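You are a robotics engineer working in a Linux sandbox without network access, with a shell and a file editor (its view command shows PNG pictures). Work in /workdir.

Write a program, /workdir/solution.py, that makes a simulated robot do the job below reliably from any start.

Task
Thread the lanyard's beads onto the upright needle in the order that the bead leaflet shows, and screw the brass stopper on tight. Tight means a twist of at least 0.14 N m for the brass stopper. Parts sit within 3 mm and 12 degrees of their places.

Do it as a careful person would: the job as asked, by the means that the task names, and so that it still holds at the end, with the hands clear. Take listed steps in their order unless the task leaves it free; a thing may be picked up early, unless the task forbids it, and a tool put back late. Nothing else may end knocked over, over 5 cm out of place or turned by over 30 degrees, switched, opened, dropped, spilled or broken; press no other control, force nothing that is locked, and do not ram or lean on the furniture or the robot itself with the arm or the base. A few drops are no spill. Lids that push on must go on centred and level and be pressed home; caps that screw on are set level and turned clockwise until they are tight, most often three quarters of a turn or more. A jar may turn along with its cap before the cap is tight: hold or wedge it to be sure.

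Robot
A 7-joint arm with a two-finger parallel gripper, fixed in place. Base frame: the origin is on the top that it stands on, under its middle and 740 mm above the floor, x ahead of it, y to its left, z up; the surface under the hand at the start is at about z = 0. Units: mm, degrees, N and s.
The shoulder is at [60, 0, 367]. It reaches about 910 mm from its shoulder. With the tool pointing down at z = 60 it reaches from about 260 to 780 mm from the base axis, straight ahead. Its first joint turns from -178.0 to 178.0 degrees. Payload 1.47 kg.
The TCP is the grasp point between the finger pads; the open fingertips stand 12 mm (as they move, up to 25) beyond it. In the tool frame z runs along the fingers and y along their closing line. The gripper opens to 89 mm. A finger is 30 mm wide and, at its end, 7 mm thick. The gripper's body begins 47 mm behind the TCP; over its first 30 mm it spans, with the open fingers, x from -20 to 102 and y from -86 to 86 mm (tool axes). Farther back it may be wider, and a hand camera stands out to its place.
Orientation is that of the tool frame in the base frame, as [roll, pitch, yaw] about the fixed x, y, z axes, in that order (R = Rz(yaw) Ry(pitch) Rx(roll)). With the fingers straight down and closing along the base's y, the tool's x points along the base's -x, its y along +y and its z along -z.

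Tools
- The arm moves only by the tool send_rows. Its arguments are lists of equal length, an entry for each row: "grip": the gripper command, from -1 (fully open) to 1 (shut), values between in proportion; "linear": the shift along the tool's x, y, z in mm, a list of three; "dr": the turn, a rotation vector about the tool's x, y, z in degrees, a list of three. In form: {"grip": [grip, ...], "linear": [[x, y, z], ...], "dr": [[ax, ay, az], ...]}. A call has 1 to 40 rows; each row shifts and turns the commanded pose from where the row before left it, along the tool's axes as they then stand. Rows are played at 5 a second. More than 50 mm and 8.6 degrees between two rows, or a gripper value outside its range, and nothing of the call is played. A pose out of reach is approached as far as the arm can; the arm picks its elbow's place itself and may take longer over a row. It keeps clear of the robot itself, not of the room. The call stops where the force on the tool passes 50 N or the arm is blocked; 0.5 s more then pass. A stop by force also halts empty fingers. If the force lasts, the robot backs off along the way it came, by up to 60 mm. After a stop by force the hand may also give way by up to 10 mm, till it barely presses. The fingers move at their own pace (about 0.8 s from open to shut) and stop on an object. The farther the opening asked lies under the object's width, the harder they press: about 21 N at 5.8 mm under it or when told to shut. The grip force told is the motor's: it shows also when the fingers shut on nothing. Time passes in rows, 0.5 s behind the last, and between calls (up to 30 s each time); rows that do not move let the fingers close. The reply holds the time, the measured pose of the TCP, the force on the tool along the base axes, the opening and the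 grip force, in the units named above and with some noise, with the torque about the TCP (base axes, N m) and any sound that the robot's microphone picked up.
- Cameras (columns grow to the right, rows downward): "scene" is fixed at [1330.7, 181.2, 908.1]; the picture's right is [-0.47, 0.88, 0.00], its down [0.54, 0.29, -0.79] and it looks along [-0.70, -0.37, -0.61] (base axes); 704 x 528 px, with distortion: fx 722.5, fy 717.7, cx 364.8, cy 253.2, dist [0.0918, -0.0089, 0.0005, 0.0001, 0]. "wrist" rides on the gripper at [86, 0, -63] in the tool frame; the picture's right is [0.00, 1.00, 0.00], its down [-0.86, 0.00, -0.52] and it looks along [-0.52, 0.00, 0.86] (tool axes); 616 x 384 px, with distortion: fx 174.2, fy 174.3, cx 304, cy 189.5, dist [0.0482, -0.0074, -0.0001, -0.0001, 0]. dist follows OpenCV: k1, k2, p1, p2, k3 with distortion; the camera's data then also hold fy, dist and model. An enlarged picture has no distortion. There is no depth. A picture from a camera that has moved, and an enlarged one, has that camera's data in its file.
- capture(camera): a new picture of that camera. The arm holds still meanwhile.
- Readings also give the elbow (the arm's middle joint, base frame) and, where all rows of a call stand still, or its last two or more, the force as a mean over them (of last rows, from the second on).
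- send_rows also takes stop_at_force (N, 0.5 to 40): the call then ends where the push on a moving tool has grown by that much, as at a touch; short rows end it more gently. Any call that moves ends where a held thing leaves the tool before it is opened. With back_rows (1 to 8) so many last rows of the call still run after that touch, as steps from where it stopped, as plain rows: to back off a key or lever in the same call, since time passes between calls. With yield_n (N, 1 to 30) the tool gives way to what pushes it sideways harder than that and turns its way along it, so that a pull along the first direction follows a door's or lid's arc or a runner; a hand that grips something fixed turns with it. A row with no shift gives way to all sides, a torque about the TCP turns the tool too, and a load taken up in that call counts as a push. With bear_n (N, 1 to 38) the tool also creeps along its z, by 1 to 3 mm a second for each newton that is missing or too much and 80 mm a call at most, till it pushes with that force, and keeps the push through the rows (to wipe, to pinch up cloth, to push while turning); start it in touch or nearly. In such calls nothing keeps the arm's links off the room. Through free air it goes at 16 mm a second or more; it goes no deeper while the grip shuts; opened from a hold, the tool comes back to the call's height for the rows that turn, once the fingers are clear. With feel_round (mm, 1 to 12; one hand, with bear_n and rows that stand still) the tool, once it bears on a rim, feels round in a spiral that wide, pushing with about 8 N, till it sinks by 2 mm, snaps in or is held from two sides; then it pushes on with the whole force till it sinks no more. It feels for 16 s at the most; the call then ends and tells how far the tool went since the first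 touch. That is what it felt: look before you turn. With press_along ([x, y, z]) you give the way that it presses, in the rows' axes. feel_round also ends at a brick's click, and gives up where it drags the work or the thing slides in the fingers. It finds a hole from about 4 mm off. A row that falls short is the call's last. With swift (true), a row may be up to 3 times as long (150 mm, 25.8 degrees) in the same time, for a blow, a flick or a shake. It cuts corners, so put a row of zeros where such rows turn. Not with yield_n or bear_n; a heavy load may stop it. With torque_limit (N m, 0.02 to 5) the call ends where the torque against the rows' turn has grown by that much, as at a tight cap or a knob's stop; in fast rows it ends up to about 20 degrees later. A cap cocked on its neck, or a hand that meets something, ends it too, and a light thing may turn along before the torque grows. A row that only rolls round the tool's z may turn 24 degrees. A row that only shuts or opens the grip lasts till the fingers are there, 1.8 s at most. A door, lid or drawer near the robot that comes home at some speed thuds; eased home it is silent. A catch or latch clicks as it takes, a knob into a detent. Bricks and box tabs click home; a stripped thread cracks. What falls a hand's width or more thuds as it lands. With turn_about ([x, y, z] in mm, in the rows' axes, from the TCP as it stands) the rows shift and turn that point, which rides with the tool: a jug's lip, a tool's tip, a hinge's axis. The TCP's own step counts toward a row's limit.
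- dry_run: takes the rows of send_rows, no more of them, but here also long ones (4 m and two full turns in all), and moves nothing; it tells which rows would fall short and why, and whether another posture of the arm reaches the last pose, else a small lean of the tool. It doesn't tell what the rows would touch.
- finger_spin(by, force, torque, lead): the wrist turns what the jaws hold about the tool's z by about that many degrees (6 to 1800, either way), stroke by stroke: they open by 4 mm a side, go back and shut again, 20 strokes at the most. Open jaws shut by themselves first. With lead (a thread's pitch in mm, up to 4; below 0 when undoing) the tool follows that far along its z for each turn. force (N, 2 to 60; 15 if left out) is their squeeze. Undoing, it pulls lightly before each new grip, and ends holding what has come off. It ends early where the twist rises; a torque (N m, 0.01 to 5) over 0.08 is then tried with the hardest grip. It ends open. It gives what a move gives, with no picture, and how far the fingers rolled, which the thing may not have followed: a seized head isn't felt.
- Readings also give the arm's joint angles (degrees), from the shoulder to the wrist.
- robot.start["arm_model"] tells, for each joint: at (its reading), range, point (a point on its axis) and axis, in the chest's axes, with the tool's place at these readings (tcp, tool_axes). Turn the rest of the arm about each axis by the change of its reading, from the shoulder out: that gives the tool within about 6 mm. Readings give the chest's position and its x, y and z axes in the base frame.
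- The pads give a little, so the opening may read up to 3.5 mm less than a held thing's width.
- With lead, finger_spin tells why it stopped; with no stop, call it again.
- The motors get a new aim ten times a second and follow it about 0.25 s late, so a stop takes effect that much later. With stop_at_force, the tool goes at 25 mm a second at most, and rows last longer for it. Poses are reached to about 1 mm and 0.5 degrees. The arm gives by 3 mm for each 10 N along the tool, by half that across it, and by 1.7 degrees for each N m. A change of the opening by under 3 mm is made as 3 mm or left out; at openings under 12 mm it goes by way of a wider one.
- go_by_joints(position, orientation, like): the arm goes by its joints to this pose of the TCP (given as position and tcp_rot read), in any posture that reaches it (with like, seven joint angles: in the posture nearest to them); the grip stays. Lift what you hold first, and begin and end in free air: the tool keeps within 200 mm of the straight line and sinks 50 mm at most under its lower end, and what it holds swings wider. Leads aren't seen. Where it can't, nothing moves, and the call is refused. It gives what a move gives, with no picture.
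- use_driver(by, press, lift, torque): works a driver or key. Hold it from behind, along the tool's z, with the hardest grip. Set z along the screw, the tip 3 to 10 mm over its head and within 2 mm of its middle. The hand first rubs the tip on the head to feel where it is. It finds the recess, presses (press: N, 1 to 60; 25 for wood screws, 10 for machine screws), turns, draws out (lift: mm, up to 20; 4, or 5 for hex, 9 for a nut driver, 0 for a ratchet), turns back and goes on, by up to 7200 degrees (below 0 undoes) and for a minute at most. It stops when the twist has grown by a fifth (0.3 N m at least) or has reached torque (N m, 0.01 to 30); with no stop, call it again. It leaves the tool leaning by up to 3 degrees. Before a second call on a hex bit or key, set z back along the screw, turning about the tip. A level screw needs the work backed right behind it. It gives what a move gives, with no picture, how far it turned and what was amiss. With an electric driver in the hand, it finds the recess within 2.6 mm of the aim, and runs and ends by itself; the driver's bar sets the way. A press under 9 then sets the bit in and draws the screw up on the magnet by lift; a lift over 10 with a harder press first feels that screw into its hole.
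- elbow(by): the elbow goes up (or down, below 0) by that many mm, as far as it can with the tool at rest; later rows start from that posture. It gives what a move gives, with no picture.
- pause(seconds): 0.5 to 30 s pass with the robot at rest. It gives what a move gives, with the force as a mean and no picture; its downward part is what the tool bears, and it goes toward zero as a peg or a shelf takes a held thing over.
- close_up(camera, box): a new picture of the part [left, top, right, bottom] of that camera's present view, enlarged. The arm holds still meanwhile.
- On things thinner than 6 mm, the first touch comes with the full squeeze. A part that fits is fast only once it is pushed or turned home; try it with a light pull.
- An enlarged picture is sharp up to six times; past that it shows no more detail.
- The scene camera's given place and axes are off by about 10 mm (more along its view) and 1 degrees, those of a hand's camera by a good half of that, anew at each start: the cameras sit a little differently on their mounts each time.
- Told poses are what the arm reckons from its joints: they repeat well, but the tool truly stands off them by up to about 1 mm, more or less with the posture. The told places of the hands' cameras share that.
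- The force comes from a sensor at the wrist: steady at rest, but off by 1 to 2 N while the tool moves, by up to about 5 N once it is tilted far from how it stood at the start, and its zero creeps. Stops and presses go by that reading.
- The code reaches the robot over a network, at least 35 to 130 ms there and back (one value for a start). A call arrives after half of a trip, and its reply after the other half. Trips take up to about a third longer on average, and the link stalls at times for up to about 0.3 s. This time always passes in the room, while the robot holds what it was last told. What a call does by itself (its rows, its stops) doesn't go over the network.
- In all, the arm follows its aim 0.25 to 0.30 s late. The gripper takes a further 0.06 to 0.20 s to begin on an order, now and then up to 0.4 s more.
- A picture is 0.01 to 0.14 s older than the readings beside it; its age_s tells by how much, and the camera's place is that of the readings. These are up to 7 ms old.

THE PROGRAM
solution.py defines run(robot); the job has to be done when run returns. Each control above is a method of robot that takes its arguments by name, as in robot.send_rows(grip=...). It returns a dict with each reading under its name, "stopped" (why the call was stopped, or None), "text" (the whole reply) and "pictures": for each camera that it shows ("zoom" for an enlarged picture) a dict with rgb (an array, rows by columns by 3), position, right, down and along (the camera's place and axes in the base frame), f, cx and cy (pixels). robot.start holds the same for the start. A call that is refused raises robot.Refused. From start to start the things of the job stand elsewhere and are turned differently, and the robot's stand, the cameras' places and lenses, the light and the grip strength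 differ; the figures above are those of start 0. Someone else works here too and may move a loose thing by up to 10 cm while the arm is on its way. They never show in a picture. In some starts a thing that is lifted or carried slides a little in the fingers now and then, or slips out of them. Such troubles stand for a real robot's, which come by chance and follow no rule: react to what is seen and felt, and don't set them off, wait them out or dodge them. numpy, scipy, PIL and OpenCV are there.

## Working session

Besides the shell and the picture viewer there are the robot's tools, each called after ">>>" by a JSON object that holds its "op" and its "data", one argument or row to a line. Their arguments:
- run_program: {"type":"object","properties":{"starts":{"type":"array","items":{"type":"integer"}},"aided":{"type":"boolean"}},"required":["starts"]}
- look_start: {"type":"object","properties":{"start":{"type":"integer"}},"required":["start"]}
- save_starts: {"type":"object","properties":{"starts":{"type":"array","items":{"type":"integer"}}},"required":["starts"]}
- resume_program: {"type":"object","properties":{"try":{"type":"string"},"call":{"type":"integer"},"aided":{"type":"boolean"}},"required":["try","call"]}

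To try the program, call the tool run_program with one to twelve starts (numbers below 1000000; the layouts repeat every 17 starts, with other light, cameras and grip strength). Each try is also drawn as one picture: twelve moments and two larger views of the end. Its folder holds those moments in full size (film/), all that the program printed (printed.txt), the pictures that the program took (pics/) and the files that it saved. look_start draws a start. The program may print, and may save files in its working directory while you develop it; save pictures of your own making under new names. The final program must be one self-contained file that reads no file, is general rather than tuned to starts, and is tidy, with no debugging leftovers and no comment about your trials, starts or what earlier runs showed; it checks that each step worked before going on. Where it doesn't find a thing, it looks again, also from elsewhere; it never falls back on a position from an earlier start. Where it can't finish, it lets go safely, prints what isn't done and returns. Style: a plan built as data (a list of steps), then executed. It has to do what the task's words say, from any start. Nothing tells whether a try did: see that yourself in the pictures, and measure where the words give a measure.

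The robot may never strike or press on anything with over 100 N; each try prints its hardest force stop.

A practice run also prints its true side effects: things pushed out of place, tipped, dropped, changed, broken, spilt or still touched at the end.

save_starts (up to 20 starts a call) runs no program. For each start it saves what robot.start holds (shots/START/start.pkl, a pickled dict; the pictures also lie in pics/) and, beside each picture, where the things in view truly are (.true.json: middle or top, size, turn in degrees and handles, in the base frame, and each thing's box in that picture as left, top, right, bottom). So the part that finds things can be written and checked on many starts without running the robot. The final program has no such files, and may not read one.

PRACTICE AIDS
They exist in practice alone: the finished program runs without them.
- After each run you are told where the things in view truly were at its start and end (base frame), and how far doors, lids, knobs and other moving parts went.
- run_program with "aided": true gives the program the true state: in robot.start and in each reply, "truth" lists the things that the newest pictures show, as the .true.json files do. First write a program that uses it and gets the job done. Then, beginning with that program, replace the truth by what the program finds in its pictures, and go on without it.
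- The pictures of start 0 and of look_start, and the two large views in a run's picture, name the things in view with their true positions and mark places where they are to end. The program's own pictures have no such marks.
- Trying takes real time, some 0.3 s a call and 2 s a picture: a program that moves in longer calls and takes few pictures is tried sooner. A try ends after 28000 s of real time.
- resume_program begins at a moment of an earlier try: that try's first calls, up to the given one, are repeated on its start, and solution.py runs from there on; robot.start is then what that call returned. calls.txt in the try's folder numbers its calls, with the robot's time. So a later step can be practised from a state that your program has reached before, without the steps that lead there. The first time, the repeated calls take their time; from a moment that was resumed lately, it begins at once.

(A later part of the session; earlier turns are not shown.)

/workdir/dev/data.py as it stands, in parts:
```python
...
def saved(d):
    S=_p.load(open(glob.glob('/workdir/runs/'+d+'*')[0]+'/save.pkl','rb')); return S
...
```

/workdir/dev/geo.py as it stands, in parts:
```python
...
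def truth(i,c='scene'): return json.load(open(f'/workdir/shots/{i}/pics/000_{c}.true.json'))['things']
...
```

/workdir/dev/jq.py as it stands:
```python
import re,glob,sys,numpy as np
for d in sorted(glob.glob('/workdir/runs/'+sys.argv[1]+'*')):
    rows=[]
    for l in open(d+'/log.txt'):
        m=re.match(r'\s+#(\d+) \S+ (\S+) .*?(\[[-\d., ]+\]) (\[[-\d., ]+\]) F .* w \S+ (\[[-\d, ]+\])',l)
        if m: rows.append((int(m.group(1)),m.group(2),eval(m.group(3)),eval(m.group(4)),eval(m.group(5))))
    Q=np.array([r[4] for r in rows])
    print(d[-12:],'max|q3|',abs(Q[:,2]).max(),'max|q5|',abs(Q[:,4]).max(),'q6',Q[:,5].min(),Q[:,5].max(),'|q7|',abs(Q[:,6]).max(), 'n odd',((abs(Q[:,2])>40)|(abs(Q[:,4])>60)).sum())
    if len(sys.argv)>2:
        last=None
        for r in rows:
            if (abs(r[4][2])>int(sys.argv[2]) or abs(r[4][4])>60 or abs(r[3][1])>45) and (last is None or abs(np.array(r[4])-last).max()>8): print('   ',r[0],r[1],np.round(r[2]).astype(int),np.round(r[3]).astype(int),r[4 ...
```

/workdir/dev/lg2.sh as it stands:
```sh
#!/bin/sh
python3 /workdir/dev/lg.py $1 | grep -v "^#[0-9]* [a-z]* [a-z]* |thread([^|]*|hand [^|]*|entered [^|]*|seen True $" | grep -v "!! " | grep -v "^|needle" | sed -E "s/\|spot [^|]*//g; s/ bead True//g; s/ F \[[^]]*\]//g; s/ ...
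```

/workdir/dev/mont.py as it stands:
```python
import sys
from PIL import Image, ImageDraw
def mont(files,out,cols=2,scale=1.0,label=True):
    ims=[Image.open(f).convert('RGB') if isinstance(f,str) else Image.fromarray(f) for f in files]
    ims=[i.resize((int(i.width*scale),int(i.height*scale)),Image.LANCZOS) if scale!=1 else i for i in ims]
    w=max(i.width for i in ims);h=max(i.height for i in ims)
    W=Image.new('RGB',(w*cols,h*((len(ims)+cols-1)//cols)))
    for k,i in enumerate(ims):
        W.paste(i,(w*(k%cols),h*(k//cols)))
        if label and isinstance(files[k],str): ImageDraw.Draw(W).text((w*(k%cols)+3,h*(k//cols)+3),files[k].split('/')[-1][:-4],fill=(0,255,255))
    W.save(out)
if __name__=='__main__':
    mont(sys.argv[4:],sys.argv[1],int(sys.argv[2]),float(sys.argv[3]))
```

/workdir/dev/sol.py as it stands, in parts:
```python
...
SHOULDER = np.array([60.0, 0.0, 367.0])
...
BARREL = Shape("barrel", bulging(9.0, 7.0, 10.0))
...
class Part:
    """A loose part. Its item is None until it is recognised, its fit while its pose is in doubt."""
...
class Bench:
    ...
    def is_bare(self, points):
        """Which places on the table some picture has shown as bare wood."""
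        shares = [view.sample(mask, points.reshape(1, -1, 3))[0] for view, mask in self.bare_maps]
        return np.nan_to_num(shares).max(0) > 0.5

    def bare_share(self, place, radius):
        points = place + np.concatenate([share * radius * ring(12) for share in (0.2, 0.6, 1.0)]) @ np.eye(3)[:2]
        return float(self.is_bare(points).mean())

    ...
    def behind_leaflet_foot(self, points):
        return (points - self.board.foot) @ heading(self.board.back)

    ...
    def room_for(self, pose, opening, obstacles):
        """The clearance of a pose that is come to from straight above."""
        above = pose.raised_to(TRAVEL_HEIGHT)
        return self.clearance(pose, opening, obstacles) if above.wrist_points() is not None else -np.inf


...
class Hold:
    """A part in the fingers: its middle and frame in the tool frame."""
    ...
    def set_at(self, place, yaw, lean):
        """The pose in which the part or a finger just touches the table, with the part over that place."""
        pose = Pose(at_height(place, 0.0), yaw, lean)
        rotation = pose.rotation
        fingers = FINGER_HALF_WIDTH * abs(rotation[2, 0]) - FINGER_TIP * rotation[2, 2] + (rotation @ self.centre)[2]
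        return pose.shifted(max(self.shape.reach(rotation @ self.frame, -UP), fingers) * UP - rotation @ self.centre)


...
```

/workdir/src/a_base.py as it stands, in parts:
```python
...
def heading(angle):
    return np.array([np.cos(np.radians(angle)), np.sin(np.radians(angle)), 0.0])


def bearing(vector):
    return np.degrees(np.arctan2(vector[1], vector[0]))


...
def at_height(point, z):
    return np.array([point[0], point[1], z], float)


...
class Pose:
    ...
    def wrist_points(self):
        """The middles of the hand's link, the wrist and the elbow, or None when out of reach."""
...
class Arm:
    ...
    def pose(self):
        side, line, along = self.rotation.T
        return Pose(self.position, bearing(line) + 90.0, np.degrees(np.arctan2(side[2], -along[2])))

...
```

>>> {"op": "run_program", "data": {
  "starts": [141,135,143,144,145,146],
  "aided": true
}}

```text
start 141: the program ran to its end; ended at 299 s after 214 calls; force stops 0; side effects: none; picture: runs/022_start141/film.png
truly, at the start (base frame, mm): disc bead middle [670.0, -247.0, 5.0], turned -31.0 degrees; round bead middle [509.0, -369.0, 9.0], turned 73.0 degrees; barrel bead middle [669.0, -201.0, 10.0], turned -36.0 degrees; hex bead middle [433.0, -210.0, 8.0], turned -75.0 degrees; round bead middle [585.0, -381.0, 9.0], turned 113.0 degrees; hex bead middle [562.0, -236.0, 8.0], turned -47.0 degrees; barrel bead middle [779.0, -92.0, 10.0], turned -113.0 degrees; round bead middle [722.0, -233.0, 9.0], turned -48.0 degrees; disc bead middle [738.0, -289.0, 5.0], turned -55.0 degrees; brass stopper middle [455.0, -293.0, 8.0], turned 132.0 degrees; blue strand middle [255.0, -325.0, 4.0]; orange strand middle [198.0, -325.0, 4.0]; blue cord plug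 middle [250.0, -199.0, 7.0], turned -180.0 degrees; blue cord plug middle [250.0, -451.0, 7.0], turned 180.0 degrees; orange cord plug middle [193.0, -199.0, 7.0], turned -180.0 degrees; orange cord plug middle [193.0, -451.0, 7.0], turned 180.0 degrees
truly, at the end (base frame, mm): disc bead middle [648.0, -164.0, 5.0], turned -119.0 degrees; round bead middle [419.0, -340.0, 9.0], turned 1.0 degrees; barrel bead middle [538.0, -124.0, 10.0], turned 82.0 degrees; hex bead middle [596.0, -43.0, 10.0], turned -133.0 degrees; round bead middle [570.0, -442.0, 9.0], turned 68.0 degrees; hex bead middle [562.0, -236.0, 8.0], turned -47.0 degrees; barrel bead middle [779.0, -92.0, 10.0], turned -113.0 degrees; round bead middle [722.0, -233.0, 9.0], turned -48.0 degrees; disc bead middle [615.0, -325.0, 25.0], turned -81.0 degrees; brass stopper middle [486.0, -280.0, 10.0], turned 62.0 degrees; bead leaflet middle [624.0, -581.0, 133.0], turned -177.0 degrees

start 135: the program ran to its end; ended at 919 s after 479 calls; force stops 0; side effects: none; picture: runs/022_start135/film.png
truly, at the start (base frame, mm): disc bead middle [645.0, -324.0, 5.0], turned -105.0 degrees; round bead middle [478.0, -328.0, 9.0], turned -135.0 degrees; barrel bead middle [443.0, -391.0, 10.0], turned -138.0 degrees; hex bead middle [510.0, -216.0, 8.0], turned -134.0 degrees; round bead middle [526.0, -404.0, 9.0], turned -63.0 degrees; hex bead middle [70.0, -300.0, 8.0], turned -8.0 degrees; barrel bead middle [360.0, -209.0, 10.0], turned 160.0 degrees; round bead middle [251.0, -286.0, 9.0], turned -80.0 degrees; disc bead middle [548.0, -310.0, 5.0], turned 78.0 degrees; brass stopper middle [165.0, -205.0, 8.0], turned 158.0 degrees; bead leaflet middle [368.0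, -543.0, 133.0], turned 179.0 degrees
truly, at the end (base frame, mm): disc bead middle [365.0, -275.0, 25.0], turned -147.0 degrees; round bead middle [364.0, -275.0, 39.0], turned -156.0 degrees; barrel bead middle [365.0, -275.0, 58.0], turned -95.0 degrees; hex bead middle [365.0, -275.0, 75.0], turned -175.0 degrees; round bead middle [366.0, -275.0, 91.0], turned -114.0 degrees; hex bead middle [365.0, -274.0, 108.0], turned 68.0 degrees; barrel bead middle [365.0, -274.0, 125.0], turned 155.0 degrees; round bead middle [365.0, -275.0, 144.0], turned -82.0 degrees; disc bead middle [365.0, -275.0, 157.0], turned 45.0 degrees; brass stopper middle [365.0, -275.0, 170.0], turned 48.0 degrees; bead leaflet middle [368.0, -543.0, 133.0], turned 179.0 degrees

start 143: the program ran to its end; ended at 186 s after 117 calls; force stops 0; side effects: row stopper is still touched; picture: runs/022_start143/film.png
truly, at the start (base frame, mm): disc bead middle [339.0, 633.0, 5.0], turned 158.0 degrees; round bead middle [341.0, 323.0, 9.0], turned 142.0 degrees; barrel bead middle [282.0, 363.0, 10.0], turned 118.0 degrees; hex bead middle [234.0, 389.0, 8.0], turned 58.0 degrees; round bead middle [391.0, 358.0, 9.0], turned -156.0 degrees; hex bead middle [324.0, 419.0, 8.0], turned -127.0 degrees; barrel bead middle [156.0, 555.0, 10.0], turned 161.0 degrees; round bead middle [289.0, 597.0, 9.0], turned -66.0 degrees; disc bead middle [163.0, 500.0, 5.0], turned 106.0 degrees; brass stopper middle [253.0, 211.0, 8.0], turned -3.0 degrees; blue cord plug middle [401.0, 100.0, 7.0], turned -90.0 degrees; orange cord plug middle [401.0, 43.0, 7.0], turned -90.0 degrees
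truly, at the end (base frame, mm): disc bead middle [339.0, 633.0, 5.0], turned 158.0 degrees; round bead middle [63.0, 579.0, 10.0], turned -170.0 degrees; barrel bead middle [-29.0, 521.0, 9.0], turned -139.0 degrees; hex bead middle [-78.0, 692.0, 10.0], turned 163.0 degrees; round bead middle [-31.0, 592.0, 9.0], turned -157.0 degrees; hex bead middle [324.0, 419.0, 8.0], turned -127.0 degrees; barrel bead middle [156.0, 555.0, 10.0], turned 161.0 degrees; round bead middle [289.0, 597.0, 9.0], turned -66.0 degrees; disc bead middle [167.0, 505.0, 5.0], turned 172.0 degrees; brass stopper middle [254.0, 212.0, 8.0], turned -4.0 degrees; blue strand middle [275.0, 105.0, 4.0]; blue cord plug middle [149.0, 100.0, 7.0], turned -90.0 degrees; orange strand middle [275.0, 48.0, 4.0]; blue cord plug middle [401.0, 100.0, 7.0], turned -90.0 degrees; orange cord plug middle [149.0, 43.0, 7.0], turned -90.0 degrees; orange cord plug middle [401.0, 43.0, 7.0], turned -90.0 degrees

start 144: the program ran to its end; ended at 890 s after 450 calls; force stops 0; side effects: none; picture: runs/022_start144/film.png
truly, at the start (base frame, mm): disc bead middle [390.0, -127.0, 5.0], turned -43.0 degrees; round bead middle [422.0, -71.0, 9.0], turned -137.0 degrees; barrel bead middle [768.0, -228.0, 10.0], turned 70.0 degrees; hex bead middle [689.0, -22.0, 8.0], turned 157.0 degrees; round bead middle [592.0, -304.0, 9.0], turned -93.0 degrees; hex bead middle [634.0, -110.0, 8.0], turned -134.0 degrees; barrel bead middle [333.0, -281.0, 10.0], turned 73.0 degrees; round bead middle [518.0, -320.0, 9.0], turned -138.0 degrees; disc bead middle [434.0, -222.0, 5.0], turned 122.0 degrees; brass stopper middle [605.0, -183.0, 8.0], turned -108.0 degrees; bead leaflet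 middle [546.0, -468.0, 133.0], turned -179.0 degrees; blue strand middle [205.0, -225.0, 4.0]; blue cord plug middle [200.0, -351.0, 7.0], turned 180.0 degrees
truly, at the end (base frame, mm): disc bead middle [565.0, -225.0, 25.0], turned -58.0 degrees; round bead middle [565.0, -226.0, 39.0], turned -5.0 degrees; barrel bead middle [565.0, -225.0, 58.0], turned 28.0 degrees; hex bead middle [566.0, -225.0, 75.0], turned 110.0 degrees; round bead middle [565.0, -226.0, 91.0], turned -95.0 degrees; hex bead middle [565.0, -225.0, 108.0], turned 177.0 degrees; barrel bead middle [565.0, -226.0, 125.0], turned 84.0 degrees; round bead middle [565.0, -225.0, 144.0], turned -134.0 degrees; disc bead middle [565.0, -225.0, 157.0], turned 42.0 degrees; brass stopper middle [565.0, -225.0, 170.0], turned 20.0 degrees; bead leaflet middle [546.0, -468.0, 133.0], turned -179.0 degrees

start 145: the program ran to its end; ended at 813 s after 405 calls; force stops 0; side effects: none; picture: runs/022_start145/film.png
truly, at the start (base frame, mm): disc bead middle [692.0, -346.0, 5.0], turned -1.0 degrees; round bead middle [571.0, -161.0, 9.0], turned 122.0 degrees; barrel bead middle [549.0, -274.0, 10.0], turned -103.0 degrees; hex bead middle [479.0, -312.0, 8.0], turned -102.0 degrees; round bead middle [456.0, -185.0, 9.0], turned 7.0 degrees; hex bead middle [430.0, -228.0, 8.0], turned -91.0 degrees; barrel bead middle [497.0, -147.0, 10.0], turned -143.0 degrees; round bead middle [561.0, -348.0, 9.0], turned -145.0 degrees; disc bead middle [554.0, -66.0, 5.0], turned -109.0 degrees; brass stopper middle [338.0, -208.0, 8.0], turned 165.0 degrees; bead leaflet middle [565.0, -489.0, 133.0], turned 180.0 degrees
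truly, at the end (base frame, mm): disc bead middle [566.0, -225.0, 25.0], turned 33.0 degrees; round bead middle [565.0, -225.0, 39.0], turned -62.0 degrees; hex bead middle [565.0, -225.0, 75.0], turned -135.0 degrees; round bead middle [565.0, -225.0, 91.0], turned 48.0 degrees; hex bead middle [565.0, -225.0, 108.0], turned -132.0 degrees; barrel bead middle [564.0, -225.0, 125.0], turned -142.0 degrees; round bead middle [565.0, -224.0, 144.0], turned 139.0 degrees; disc bead middle [565.0, -225.0, 157.0], turned -103.0 degrees; brass stopper middle [565.0, -225.0, 170.0], turned -56.0 degrees; bead leaflet middle [565.0, -489.0, 133.0], turned 180.0 degrees

start 146: the program ran to its end; ended at 895 s after 452 calls; force stops 0; side effects: none; picture: runs/022_start146/film.png
truly, at the start (base frame, mm): disc bead middle [580.0, -314.0, 5.0], turned 68.0 degrees; round bead middle [457.0, -377.0, 9.0], turned -167.0 degrees; barrel bead middle [313.0, -357.0, 10.0], turned -166.0 degrees; hex bead middle [374.0, -300.0, 8.0], turned 28.0 degrees; round bead middle [702.0, -348.0, 9.0], turned -162.0 degrees; hex bead middle [556.0, -179.0, 8.0], turned -44.0 degrees; barrel bead middle [330.0, -175.0, 10.0], turned -78.0 degrees; round bead middle [370.0, -95.0, 9.0], turned 157.0 degrees; disc bead middle [647.0, -224.0, 5.0], turned -70.0 degrees; brass stopper middle [673.0, -147.0, 8.0], turned 85.0 degrees; blue cord plug middle [150.0, -401.0, 7.0], turned 180.0 degrees; blue strand middle [155.0, -275.0, 4.0]; orange cord plug middle [93.0, -401.0, 7.0], turned 180.0 degrees; orange strand middle [98.0, -275.0, 4.0]; blue cord plug middle [150.0, -149.0, 7.0], turned -180.0 degrees; bead leaflet middle [541.0, -543.0, 133.0],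 turned 180.0 degrees
truly, at the end (base frame, mm): disc bead middle [516.0, -275.0, 157.0], turned 123.0 degrees; round bead middle [515.0, -275.0, 39.0], turned 16.0 degrees; barrel bead middle [515.0, -274.0, 58.0], turned -108.0 degrees; hex bead middle [515.0, -275.0, 75.0], turned 10.0 degrees; round bead middle [516.0, -275.0, 91.0], turned 10.0 degrees; hex bead middle [515.0, -275.0, 108.0], turned -56.0 degrees; barrel bead middle [515.0, -275.0, 125.0], turned -76.0 degrees; round bead middle [515.0, -275.0, 144.0], turned 141.0 degrees; disc bead middle [515.0, -275.0, 25.0], turned -80.0 degrees; brass stopper middle [515.0, -275.0, 170.0], turned 10.0 degrees; bead leaflet middle [541.0, -543.0, 133.0], turned 180.0 degrees
```

```bash
cd /workdir; dev/lg2.sh 022 600 | grep -v "File \|\^^^\|finger0.*torque asked"; python3 dev/jq.py 022
```

```text
===== 022_start135
#57 RES dropped black disc |thread(0,0,0,37) 
#72 RES dropped orange round |thread(0,0,0,34) 
#74 RES mishap it is no longer there |thread(-18,0,0,36) 
#92 RES dropped yellow hex |thread(90,0,0,37) 
#107 RES dropped red round |thread(10,0,0,38) 
#122 RES dropped brass stopper 
#122 black disc |thread(0,0,0,40) |hand [-0.5 0.5] mis 0.05  OK 
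#142 orange round |ex 562,-83 |erect(-14,0,-5.5,40) |ex 570,-88 |thread(0,0,0,37)  OK 
#184 blue barrel |ex 515,-342 |thread(0,0,0,34) |hand [0. 0.3] mis 0.09  OK 
#208 yellow hex |ex 504,-231 |thread(-9,0,0,36)  OK 
#227 red round |ex 702,-113 |erect(15,-8,-5.5,40) |ex 706,-112 |thread(0,0,0,37) |hand [-0.3 0.1] mis 0.09  OK 
#318 black disc |ex 611,-169 |thread(0,0,0,40) |hand [-0.7 0.5] mis 0.06  OK 
#342 set the brass stopper on the thread |ex 627,19 |erect(0,-8,-5.5,40) |ex 636,-21 |erect(14,-8,-5.5,40) 
    #377 602.0 send_r14  [645.0, -18.9, 214.4] [-180.0, 7.8, 12.3] w 0.0   8: the held thing left the tool
#377  brass stopper: it slipped out of the fingers |ex 552,85 |erect(-39,-8,-5.5,40) |ex 587,-18 |erect(0,-8,-5.5,40) |ex 595,-19 |erect(1,-8,-5.5,40) |ex 597,-20 |thread(0,0,0,38) |hand [-0.7 0.4] mis 0.13 |entered 4.9 [-0.8 0.1] p1 
#479 real 443 s, cpu 52 
===== 022_start141
#54 RES dropped black disc |thread(0,0,0,37) 
#69 RES dropped orange round |thread(-20,0,0,34) 
#84 RES dropped blue barrel |thread(-15,0,0,36) 
#99 RES dropped yellow hex |thread(130,0,0,37) 
#114 RES dropped red round |thread(0,0,0,38) 
#129 RES dropped brass stopper 
#129 black disc |shift(0,10,-10.5,40) |ex 694,-88 |thread(0,0,0,40) |hand [-0.2 0. ] mis 0.04 |entered 9.2 [-1. 0.4] p1 
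#159  black disc: the arm fell short of its goal 
#163  black disc: the arm fell short of its goal 
#167  black disc: the arm fell short of its goal 
#171  black disc: the arm fell short of its goal 
#175  black disc: the arm fell short of its goal 
#179  black disc: the arm fell short of its goal 
#183  black disc: the arm fell short of its goal 
#187  black disc: the arm fell short of its goal 
#191  black disc: the arm fell short of its goal 
#195  black disc: the arm fell short of its goal 
#199  black disc: the arm fell short of its goal 
#203  black disc: the arm fell short of its goal 
#207  black disc: the arm fell short of its goal 
#211  black disc: the arm fell short of its goal 
#211 Stopped: the black disc could not be put on. Not done: black disc; orange round; blue barrel; yellow hex; red round; green hex; orange barrel; blue round; black disc; set the brass stopper on the thread; screw the brass stopper tight 
#214 real 141 s, cpu 13 
===== 022_start143
    #47 63.7 send_r14  [163.5, 499.7, 281.2] [180.0, 0.1, 78.4] w 0.0   11: the held thing left the tool
#47 RES mishap it slipped out of the fingers |thread(0,0,0,37) 
#65 RES dropped orange round |thread(0,0,0,34) 
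#80 RES dropped blue barrel |thread(-36,0,0,36) 
#95 RES dropped yellow hex |thread(0,0,0,37) 
#110 RES dropped red round |thread(0,0,0,38) 
#117 Traceback (most recent call last): 
#117  try: (main or sol.run)(spy) 
#117  pose=replace(pose,lean=lean) 
#117  raise TypeError("replace() should be called on dataclass instances") 
#117 TypeError: replace() should be called on dataclass instances 
#117 real 83 s, cpu 8 
===== 022_start144
#54 RES dropped black disc |thread(0,0,0,37) 
#69 RES dropped orange round |shift(0,10,-7.5,34) |ex 692,-188 |thread(0,0,0,34) 
#100 RES dropped blue barrel |thread(10,0,0,36) 
#115 RES dropped yellow hex |thread(0,0,0,37) 
#130 RES dropped red round |thread(-90,0,0,38) 
#145 RES dropped brass stopper 
#160 orange round |ex 578,50 |erect(-157,0,-5.5,40) |ex 518,28 |thread(0,0,0,37)  OK 
#199 blue barrel |ex 625,104 |erect(8,-8,-5.5,40) |ex 628,83 |thread(0,0,0,34)  OK 
#239 yellow hex |ex 562,-100 |ex 720,19 |erect(14,-8,-5.5,40) |ex 716,9 |thread(29,0,0,36)  OK 
#285 red round |ex 537,125 |thread(0,0,0,37)  OK 
#350 black disc |ex 580,-37 |thread(0,0,0,40)  OK 
#369 set the brass stopper on the thread |shift(-1,0,0,40) 
#371  brass stopper: it is not where it was |ex 562,-99 |shift(87,0,0,40) |ex 550,-99 |erect(2,-8,-5.5,40) |ex 569,-104 |thread(0,0,0,38) |hand [-0.6 0.1] mis 0.09 |entered 6.0 [-0.4 0.7] p1 
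#450 real 419 s, cpu 49 
===== 022_start145
#56 RES dropped black disc |thread(-50,0,0,37) 
#71 RES dropped orange round |shift(-69,-15,-10.0,34) |ex 374,-306 |thread(0,0,0,34) 
#102 RES dropped blue barrel |thread(25,0,0,36) 
#117 RES dropped yellow hex |thread(50,0,0,37) 
#132 RES dropped red round |thread(0,0,0,38) 
#147 RES dropped brass stopper 
#147 black disc |shift(-20,6,-5.0,40) |ex 634,-322 |thread(0,0,0,40)  OK 
#178 orange round |ex 655,-151 |thread(0,0,0,37)  OK 
#197 blue barrel |ex 527,-16 |erect(-81,-8,-5.5,40) |ex 674,-154 |thread(0,0,0,34)  OK 
#237 yellow hex |ex 422,-360 |ex 633,33 |thread(1,0,0,36)  OK 
#262 red round |ex 582,102 |thread(0,0,0,37)  OK 
#327 black disc |ex 609,-223 |ex 516,-222 |ex 635,-68 |thread(0,0,0,40)  OK 
#354 set the brass stopper on the thread |erect(132,-8,-5.5,40) |ex 565,-105 |thread(0,0,0,38) |hand [-0.5 0.5] mis 0.14 |entered 5.2 [-1.1 -0.7] p1 
#405 real 384 s, cpu 44 
===== 022_start146
#56 RES dropped black disc |thread(0,0,0,37) 
#71 RES dropped orange round |thread(0,0,0,34) 
#86 RES dropped blue barrel |thread(-19,0,0,36) 
#101 RES dropped yellow hex |shift(0,10,-8.5,37) |ex 640,-313 |thread(0,0,0,37) 
#132 RES dropped red round |thread(0,0,0,38) 
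#147 RES dropped brass stopper 
#162 orange round |ex 582,17 |shift(0,0,0,40) |ex 579,14 |erect(54,0,-5.5,40) |ex 579,14 |thread(0,0,0,37)  OK 
#219 blue barrel |ex 670,-33 |erect(-2,-8,-5.5,40) |ex 696,-9 |thread(0,0,0,34)  OK 
#259 yellow hex |ex 459,-421 |shift(-20,15,10.0,36) |ex 408,-359 |thread(-0,0,0,36)  OK 
#294 red round |ex 629,90 |shift(0,0,0,40) |ex 634,92 |erect(-51,0,-5.5,40) |ex 632,91 |thread(0,0,0,37)  OK 
#397 black disc |ex 612,-82 |thread(0,0,0,40)  OK 
#416 set the brass stopper on the thread |ex 514,-84 |thread(0,0,0,38) |hand [-0.5 -0.5] mis 0.12 |entered 5.9 [-0.7 0.2] p1 
#452 real 407 s, cpu 46 
022_start135 max|q3| 122 max|q5| 104 q6 -82 106 |q7| 154 n odd 6
022_start141 max|q3| 20 max|q5| 22 q6 -76 100 |q7| 129 n odd 0
022_start143 max|q3| 23 max|q5| 33 q6 -51 79 |q7| 112 n odd 0
022_start144 max|q3| 45 max|q5| 32 q6 -81 100 |q7| 175 n odd 2
022_start145 max|q3| 42 max|q5| 36 q6 -81 82 |q7| 166 n odd 1
022_start146 max|q3| 51 max|q5| 35 q6 -75 98 |q7| 161 n odd 5
```

```bash
cd /workdir; sed -n '/set the brass/,$p' runs/022_start135/log.txt | grep "any[23] stopper\|grasp\|pick\|held\|slipped\|spot" | cut -c1-200; sed -n '/set the brass/,$p' runs/022_start144/log.txt | grep "any[23] stopper\|grasp\|pick\|held\|slipped\|not where" | cut -c1-200;  sed -n '/thread the green/,/thread the orange b/p' runs/021_start139/log.txt | grep "any[23] \|grasp\|pick\|held\|slipped\|not where" | cut -c1-200
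```

```text
  >> any2 stopper [627.32  19.67   9.66] tilt 153 brg 52 mis 0.26 sc 0.08 ('TRUE', 'brass', array([-0.68, -0.33,  1.66]), 156, 154.0)
  >> any3 stopper [627.46  19.71   9.62] tilt 152 brg 47 mis 0.23 sc 0.06 ('TRUE', 'brass', array([-0.54, -0.29,  1.62]), 156, 154.0)
  >> grasp ('erect', 'spin 0 lean -8 off -5.5 open 40')
  >> pick stopper [626.88  19.78   8.64] tilt 152 brg 47 mis 0.16 sc -0.01 ('TRUE', 'brass', array([-1.12, -0.22,  0.64]), 156, 154.0)
  >> held [-5.74  0.   20.42] table -0.56
  >> spot Pose(position=array([624.29, -20.5 ,  25.75]), yaw=np.float64(-2.0808132838870605), lean=62.0)
  >> any2 stopper [636.41 -21.7   11.12] tilt 92 brg 12 mis 0.23 sc 0.23 ('TRUE', 'brass', array([-0.59, -0.7 ,  1.12]), 90, 101.0)
  >> any3 stopper [636.37 -21.56  10.86] tilt 90 brg 12 mis 0.24 sc 0.18 ('TRUE', 'brass', array([-0.63, -0.56,  0.86]), 90, 101.0)
  >> grasp ('erect', 'spin 14 lean -8 off -5.5 open 40')
  >> pick stopper [636.22 -21.51  10.87] tilt 90 brg 12 mis 0.19 sc 0.19 ('TRUE', 'brass', array([-0.78, -0.51,  0.87]), 90, 101.0)
  >> held [-5.56 -0.   18.01] table -0.64
  >> spot Pose(position=array([626.33, -20.58,  25.75]), yaw=np.float64(-2.0808132838870605), lean=62.0)
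    #377 602.0 send_r14  [645.0, -18.9, 214.4] [-180.0, 7.8, 12.3] F [0.8, -0.1, 0.8] w 0.0 [-1, 34, 0, 87, -2, 66, -13] stopped in row 8: the held thing left the tool; the commanded pose is  
  brass stopper: it slipped out of the fingers
  >> any2 stopper [552.14  85.3    9.04] tilt 153 brg 90 mis 0.21 sc 0.04 ('TRUE', 'brass', array([-0.86, -0.7 ,  1.04]), 156, -123.0)
  >> any3 stopper [552.47  85.12   9.56] tilt 152 brg 85 mis 0.22 sc 0.05 ('TRUE', 'brass', array([-0.53, -0.88,  1.56]), 156, -123.0)
  >> grasp ('erect', 'spin -39 lean -8 off -5.5 open 40')
  >> pick stopper [552.13  85.6    8.49] tilt 152 brg 85 mis 0.14 sc -0.04 ('TRUE', 'brass', array([-0.87, -0.4 ,  0.49]), 156, -123.0)
  >> held [-5.83 -0.   20.55] table -0.52
  >> spot Pose(position=array([564.26, -18.32,  25.87]), yaw=np.float64(-2.08081328388706), lean=62.0)
  >> any2 stopper [587.16 -18.32   8.65] tilt 177 brg 63 mis 0.18 sc 0.00 ('TRUE', 'brass', array([-0.84, -0.32,  0.65]), 180, -75.0)
  >> any3 stopper [587.1  -18.21   8.8 ] tilt 178 brg -43 mis 0.21 sc 0.03 ('TRUE', 'brass', array([-0.9 , -0.21,  0.8 ]), 180, -75.0)
  >> grasp ('erect', 'spin 0 lean -8 off -5.5 open 40')
  >> pick stopper [586.33 -18.04   8.07] tilt 178 brg -43 mis 0.17 sc -0.01 ('TRUE', 'brass', array([-1.67, -0.04,  0.07]), 180, -75.0)
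  >> held [-5.38 -0.   20.89] table -0.49
  >> spot Pose(position=array([583.73, -19.03,  25.87]), yaw=np.float64(-2.0808132838870605), lean=62.0)
  >> any2 stopper [595.04 -20.19  11.06] tilt 92 brg -1 mis 0.21 sc 0.21 ('TRUE', 'brass', array([-0.96, -0.19,  1.06]), 90, -92.0)
  >> any3 stopper [595.19 -19.89  11.3 ] tilt 92 brg -1 mis 0.25 sc 0.21 ('TRUE', 'brass', array([-0.81,  0.11,  1.3 ]), 90, -92.0)
  >> grasp ('erect', 'spin 1 lean -8 off -5.5 open 40')
  >> pick stopper [595.09 -19.89  11.02] tilt 92 brg -1 mis 0.17 sc 0.17 ('TRUE', 'brass', array([-0.91,  0.11,  1.02]), 90, -92.0)
  >> held [-5.1  -0.   18.29] table -0.66
  >> spot Pose(position=array([585.9 , -19.11,  25.75]), yaw=np.float64(-2.0808132838870605), lean=62.0)
  >> any2 stopper [597.89 -20.     8.07] tilt 0 brg 0 mis 0.16 sc 0.16 ('TRUE', 'brass', array([-0.11,  0.  ,  0.07]), 0, -115.0)
  >> grasp ('thread', 'spin 0 lean 0 off 0.0 open 38')
  >> pick stopper [598.21 -19.85   7.99] tilt 0 brg 0 mis 0.16 sc 0.16 ('TRUE', 'brass', array([ 0.21,  0.15, -0.01]), 0, -115.0)
  >> held [ 0.44  0.   18.18] table -0.51
  >> grasp ('shift', 'spin -1 lean 0 off 0.0 open 40')
  !! pick Mishap it is not where it was
  brass stopper: it is not where it was
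  >> any2 stopper [ 562.81 -100.06   10.87] tilt 89 brg 167 mis 0.23 sc 0.14 ('TRUE', 'brass', array([ 0.81, -1.06,  0.87]), 90, 76.0)
  >> any3 stopper [562.65 -99.83  10.92] tilt 90 brg 165 mis 0.32 sc 0.26 ('TRUE', 'brass', array([ 0.65, -0.83,  0.92]), 90, 76.0)
  >> grasp ('shift', 'spin 87 lean 0 off 0.0 open 40')
  >> pick stopper [562.66 -99.96  10.92] tilt 90 brg 165 mis 0.15 sc 0.15 ('TRUE', 'brass', array([ 0.66, -0.96,  0.92]), 90, 76.0)
  >> held [-0.45  0.   15.93] table -0.42
  >> any2 stopper [ 550.35 -100.34   11.12] tilt 88 brg -14 mis 0.27 sc 0.27 ('TRUE', 'brass', array([ 0.35, -1.34,  1.12]), 90, -101.0)
  >> any3 stopper [550.28 -99.88  10.73] tilt 86 brg -10 mis 0.26 sc 0.20 ('TRUE', 'brass', array([ 0.28, -0.88,  0.73]), 90, -101.0)
  >> grasp ('erect', 'spin 2 lean -8 off -5.5 open 40')
  >> pick stopper [550.06 -99.81  11.25] tilt 86 brg -10 mis 0.25 sc 0.25 ('TRUE', 'brass', array([ 0.06, -0.81,  1.25]), 90, -101.0)
  >> held [-5.98 -0.   18.1 ] table -0.2
  >> any2 stopper [ 569.4  -104.89    8.12] tilt 0 brg 0 mis 0.23 sc 0.23 ('TRUE', 'brass', array([ 0.4 , -0.89,  0.12]), 0, -169.0)
  >> grasp ('thread', 'spin 0 lean 0 off 0.0 open 38')
  >> pick stopper [ 569.62 -104.83    8.  ] tilt 0 brg 0 mis 0.13 sc 0.13 ('TRUE', 'brass', array([ 0.62, -0.83,  0.  ]), 0, -169.0)
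  >> held [ 0.18 -0.   18.66] table -0.22
  >> grasp ('shift', 'spin -62 lean -6 off -10.0 open 36')
  !! pick Mishap it is not where it was
  green hex bead: it is not where it was
  >> any2 hex [ 548.64 -369.95    8.05] tilt 0 brg 0 mis 0.21 sc 0.03 ('TRUE', 'hex b', array([-0.36,  0.05,  0.05]), 0, 94.0)
  >> grasp ('shift', 'spin -77 lean -15 off -10.0 open 36')
  >> pick hex [ 548.68 -369.6     7.52] tilt 0 brg 0 mis 0.13 sc -0.05 ('TRUE', 'hex b', array([-0.32,  0.4 , -0.48]), 0, 94.0)
  >> held [-10.18  -0.    24.93] table -0.18
  >> any2 hex [ 454.32 -398.96    7.92] tilt 0 brg 0 mis 0.17 sc -0.01 ('TRUE', 'hex b', array([ 0.32,  0.04, -0.08]), 0, 164.0)
  >> grasp ('thread', 'spin -1 lean 0 off 0.0 open 36')
  >> pick hex [ 454.39 -398.29    7.46] tilt 0 brg 0 mis 0.10 sc -0.08 ('TRUE', 'hex b', array([ 0.39,  0.71, -0.54]), 0, 164.0)
  >> held [-0.41 -0.   18.77] table -0.26
```

```bash
cd /workdir; cat dev/data.py; cat dev/t15.py | head -40
```

```text
import sys,glob,time; sys.path.insert(0,'/workdir/dev')
from geo import *
from sol import *
from mont import mont
def runs(pat='010_*'):
    for d in sorted(glob.glob('/workdir/runs/'+pat)):
        o=pickle.load(open(d+'/out.pkl','rb'))
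        for k in ('wholes','views','needle','leaflet'):
            for v in o.get(k,[]): v.rgb=v.rgb.astype(np.float32)
        for p,v in o.get('zooms',[]): v.rgb=v.rgb.astype(np.float32)
        o['name']=d.split('start')[-1]; o['dir']=d
        T=o['truth']; o['T']=T['things'] if isinstance(T,dict) else T
        o['parts']=[t for t in o['T'] if t['name'] in ('disc bead','round bead','barrel bead','hex bead','brass stopper')]
        o['wood']=table_colour(o['views'])
        yield o
def crop(v,p,half,size=128):
    u=v.pixels(p); s=half*v.scale(p)
    M=np.array([[2*s/size,0,u[0]-s],[0,2*s/size,u[1]-s]])
    return cv2.warpAffine(v.rgb,M,(size,size),flags=cv2.INTER_CUBIC|cv2.WARP_INVERSE_MAP).clip(0,255).astype(np.uint8)
FAM=['black','reddish','blue','yellowish','reddish','green','reddish','blue','black','yellowish']
SH=[DISC,ROUND,BARREL,HEX,ROUND,HEX,BARREL,ROUND,DISC,STOPPER]
def draw(o,fit,size=160,half=19):
    v=o.view; p=fit.centre; im=crop(v,p,half,size).copy(); u=v.pixels(p); s=half*v.scale(p)
    f=lambda px:((px-u+s)*size/(2*s)*16).astype(np.int32)
    for q in f(o.pixels.reshape(-1,2)): cv2.circle(im,tuple(q.tolist()),12,(255,255,255),-1,cv2.LINE_AA,4)
    cv2.polylines(im,[cv2.convexHull(f(v.pixels(p+fit.shape.corners@fit.frame.T)))],True,(0,255,255),1,cv2.LINE_AA,4)
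    e=np.sign(fit.frame[:,2]@(v.origin-p))
    cv2.polylines(im,[f(v.pixels(p+e*fit.shape.half_height*fit.frame[:,2]+2.5*ring(16)@fit.frame[:,:2].T))],True,(255,0,255),1,cv2.LINE_AA,4)
    return im
import pickle as _p
class _U(_p.Unpickler):
    def find_class(s,m,n): return super().find_class(m,n)
def saved(d):
    S=_p.load(open(glob.glob('/workdir/runs/'+d+'*')[0]+'/save.pkl','rb')); return S
def pics(d,mount=None,pat='*_zoom'):
    fs=sorted(glob.glob(glob.glob('/workdir/runs/'+d+'*')[0]+'/pics/'+pat+'.png'))
    return {int(f.split('/')[-1].split('_')[0]):View(load(f),mount) for f in fs}
def pic_of_call(d):
    """call number -> picture number"""
    D=glob.glob('/workdir/runs/'+d+'*')[0]
    calls=[int(l.split()[0]) for l in open(D+'/calls.txt') if l.split() and l.split()[0].isdigit() and l.split()[-1] in('close_up','capture')]
    fs=sorted(int(f.split('/')[-1].split('_')[0]) for f in glob.glob(D+'/pics/*.png')); fs=[n for n in fs if n>0]
    return dict(zip(calls,fs))
from data import *
for d in sorted(glob.glob('/workdir/runs/017_*'))+['016_start106','016_start117']:
    r=d.split('/')[-1]; n=int(r[-3:])
    try: b=saved(r)[-1]['bench']
    except Exception: continue
    T=[t for t in truth(n%17) if t['name'].endswith('bead') or 'stopper' in t['name']]
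    SHN={s.name:s for s in SH}; SHN['brass']=STOPPER
    b.parts=[Part('x',np.array(t['centre']),None,Fit(SHN[t['name'].split()[0]],np.array(t['centre']),turn(UP,t['yaw']),0,0)) for t in T]
    b.stack_top=100; out=[]
    for p in b.parts:
        g=choose_grasp(b,p,[])
        if g is None: out.append((p.place,None)); continue
        po=g.pose_at(p.fit); room=b.room_for(po,g.opening,b.obstacles(p))
        if g.lean>20 or room<3: out.append((p.place[:2].tolist(),g.purpose[:2],round(po.spin),g.lean,round(room,1)))
    print(n%17,len(T),str(out).replace('np.float64',''))
```

```bash
cd /workdir/dev; cat > t20.py <<'EOF'
from data import *
import collections
seen=set()
for d in sorted(glob.glob('/workdir/runs/02[12]_*'))+sorted(glob.glob('/workdir/runs/01[679]_*')):
    r=d.split('/')[-1]; n=int(r.split('start')[1])
    if n%17 in seen: continue
    try: b=saved(r)[-1]['bench']
    except Exception: continue
    seen.add(n%17)
    T=[t for t in truth(n%17) if t['name'].endswith('bead') or 'stopper' in t['name']]
    b.parts=[Part('x',np.array(t['centre'])) for t in T]; b.stack_top=20
    hold=Hold(b.parts[0],BARREL,np.array([-5.5,0,20.]),np.eye(3))
    obstacles=b.obstacles(); out=[]
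    for lean in (0,62):
        middle=bearing(b.needle-SHOULDER); c=collections.Counter()
        for reach in np.arange(520.0 if lean>45 else 400,661,20):
            for swing in np.arange(-40,41,2.5):
                spot=at_height(SHOULDER+reach*heading(middle+swing),0); pose=hold.set_at(spot,bearing(spot-SHOULDER),lean)
                if not b.behind_leaflet_foot(spot)<-50: c['leaf']+=1
                elif not b.bare_share(spot,70)>.85: c['bare']+=1
                elif not b.room_for(pose,44.,obstacles)>6: c['room']+=1
                elif not (lean<45 or b.bare_share(at_height(pose.wrist_points()[1],0.),45)>.6): c['wrist']+=1
                else: c['ok']+=1
        out.append(dict(c))
    print(n%17,r,b.needle[:2].round(),round(b.board.back),out)
EOF
python3 t20.py
```

```text
3 021_start139 [ 565. -325.] 272 [{'bare': 48, 'ok': 251, 'room': 86, 'leaf': 77}, {'leaf': 74, 'room': 100, 'ok': 62, 'bare': 28}]
4 021_start140 [ 275. -594.] 228 [{'bare': 50, 'ok': 241, 'room': 80, 'leaf': 91}, {'leaf': 79, 'ok': 77, 'room': 85, 'bare': 21, 'wrist': 2}]
5 021_start141 [ 615. -325.] 273 [{'bare': 46, 'ok': 239, 'room': 104, 'leaf': 73}, {'leaf': 70, 'room': 88, 'ok': 95, 'bare': 11}]
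6 021_start142 [ 615. -225.] 268 [{'leaf': 122, 'bare': 25, 'ok': 211, 'room': 104}, {'leaf': 88, 'room': 89, 'ok': 75, 'bare': 12}]
16 022_start135 [ 365. -275.] 269 [{'leaf': 176, 'room': 89, 'ok': 179, 'bare': 18}, {'leaf': 128, 'room': 81, 'ok': 55}]
7 022_start143 [275. 466.] 3 [{'leaf': 135, 'room': 118, 'ok': 181, 'bare': 28}, {'leaf': 99, 'room': 114, 'bare': 15, 'ok': 36}]
8 022_start144 [ 565. -226.] 271 [{'leaf': 147, 'room': 87, 'ok': 196, 'bare': 32}, {'leaf': 103, 'ok': 63, 'room': 71, 'bare': 27}]
9 022_start145 [ 564. -226.] 270 [{'leaf': 132, 'ok': 198, 'room': 88, 'bare': 44}, {'leaf': 95, 'room': 78, 'bare': 31, 'ok': 60}]
10 022_start146 [ 516. -274.] 270 [{'bare': 31, 'ok': 211, 'room': 101, 'leaf': 119}, {'leaf': 95, 'room': 106, 'bare': 24, 'ok': 39}]
14 016_start116 [ 565. -275.] 273 [{'bare': 47, 'ok': 223, 'room': 87, 'leaf': 105}, {'leaf': 89, 'room': 87, 'bare': 28, 'ok': 60}]
15 016_start117 [523. 134.] 315 [{'leaf': 148, 'room': 121, 'ok': 177, 'bare': 16}, {'leaf': 106, 'room': 130, 'bare': 3, 'ok': 25}]
1 017_start120 [ 170. -559.] 225 [{'bare': 34, 'ok': 227, 'room': 109, 'leaf': 92}, {'leaf': 83, 'room': 101, 'bare': 18, 'ok': 62}]
2 017_start121 [ 615. -326.] 269 [{'bare': 34, 'ok': 241, 'room': 116, 'leaf': 71}, {'leaf': 67, 'room': 106, 'ok': 87, 'bare': 4}]
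12 017_start131 [ 415. -325.] 261 [{'leaf': 168, 'room': 89, 'ok': 181, 'bare': 24}, {'leaf': 118, 'room': 94, 'bare': 5, 'ok': 47}]
13 017_start132 [325. 415.] 358 [{'leaf': 145, 'room': 80, 'ok': 200, 'bare': 37}, {'leaf': 106, 'room': 134, 'bare': 16, 'ok': 8}]
0 019_start119 [ 515. -325.] 270 [{'bare': 47, 'ok': 213, 'room': 103, 'leaf': 99}, {'leaf': 88, 'room': 94, 'bare': 25, 'ok': 57}]
11 019_start130 [523. 135.] 315 [{'leaf': 170, 'room': 89, 'ok': 176, 'bare': 27}, {'leaf': 115, 'room': 135, 'bare': 5, 'ok': 9}]
```

```bash
cd /workdir/dev; sed -i 's/np.arange(-40,41,2.5)/np.arange(-65,66,2.5)/; s/400,661,20/400,681,20/' t20.py; python3 t20.py | sed -E "s/.*start([0-9]+).*'ok': ([0-9]+).*'ok': ([0-9]+).*/\1 \2 \3/" | tr '\n' ';'
python3 - <<'EOF'
import sys; sys.path.insert(0,'/workdir/dev')
from data import *
ims=[]
for r in ('019_start130','017_start132','022_start143','021_start142','022_start135','021_start140'):
    b=saved(r)[-1]['bench']
    xs=np.arange(900,-400,-4.); ys=np.arange(900,-900,-4.)
    g=np.stack([*np.meshgrid(xs,ys,indexing='ij'),np.zeros((len(xs),len(ys)))],-1)
    m=np.concatenate([b.is_bare(row)[None] for row in g])
    im=np.dstack([m*200]*3).astype(np.uint8)
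    f=lambda p:(int((900-p[1])/4),int((900-p[0])/4))
    cv2.circle(im,f(b.needle),4,(255,0,0),-1); cv2.circle(im,f(SHOULDER),680//4,(0,255,0),1); cv2.circle(im,f(SHOULDER),520//4,(0,255,0),1)
    for s in (-65,65): cv2.line(im,f(SHOULDER),f(SHOULDER+700*heading(bearing(b.needle-SHOULDER)+s)),(0,0,255))
    ims.append(im)
from PIL import Image
Image.fromarray(np.vstack([np.hstack(ims[:3]),np.hstack(ims[3:])])).save('/workdir/dev/o.png')
EOF
```

```text
139 285 70;140 283 92;141 249 103;142 240 88;135 304 131;143 254 47;144 214 68;145 216 70;146 243 51;116 262 76;117 238 37;120 278 81;121 256 97;131 257 73;132 230 15;119 238 66;130 288 26;
```

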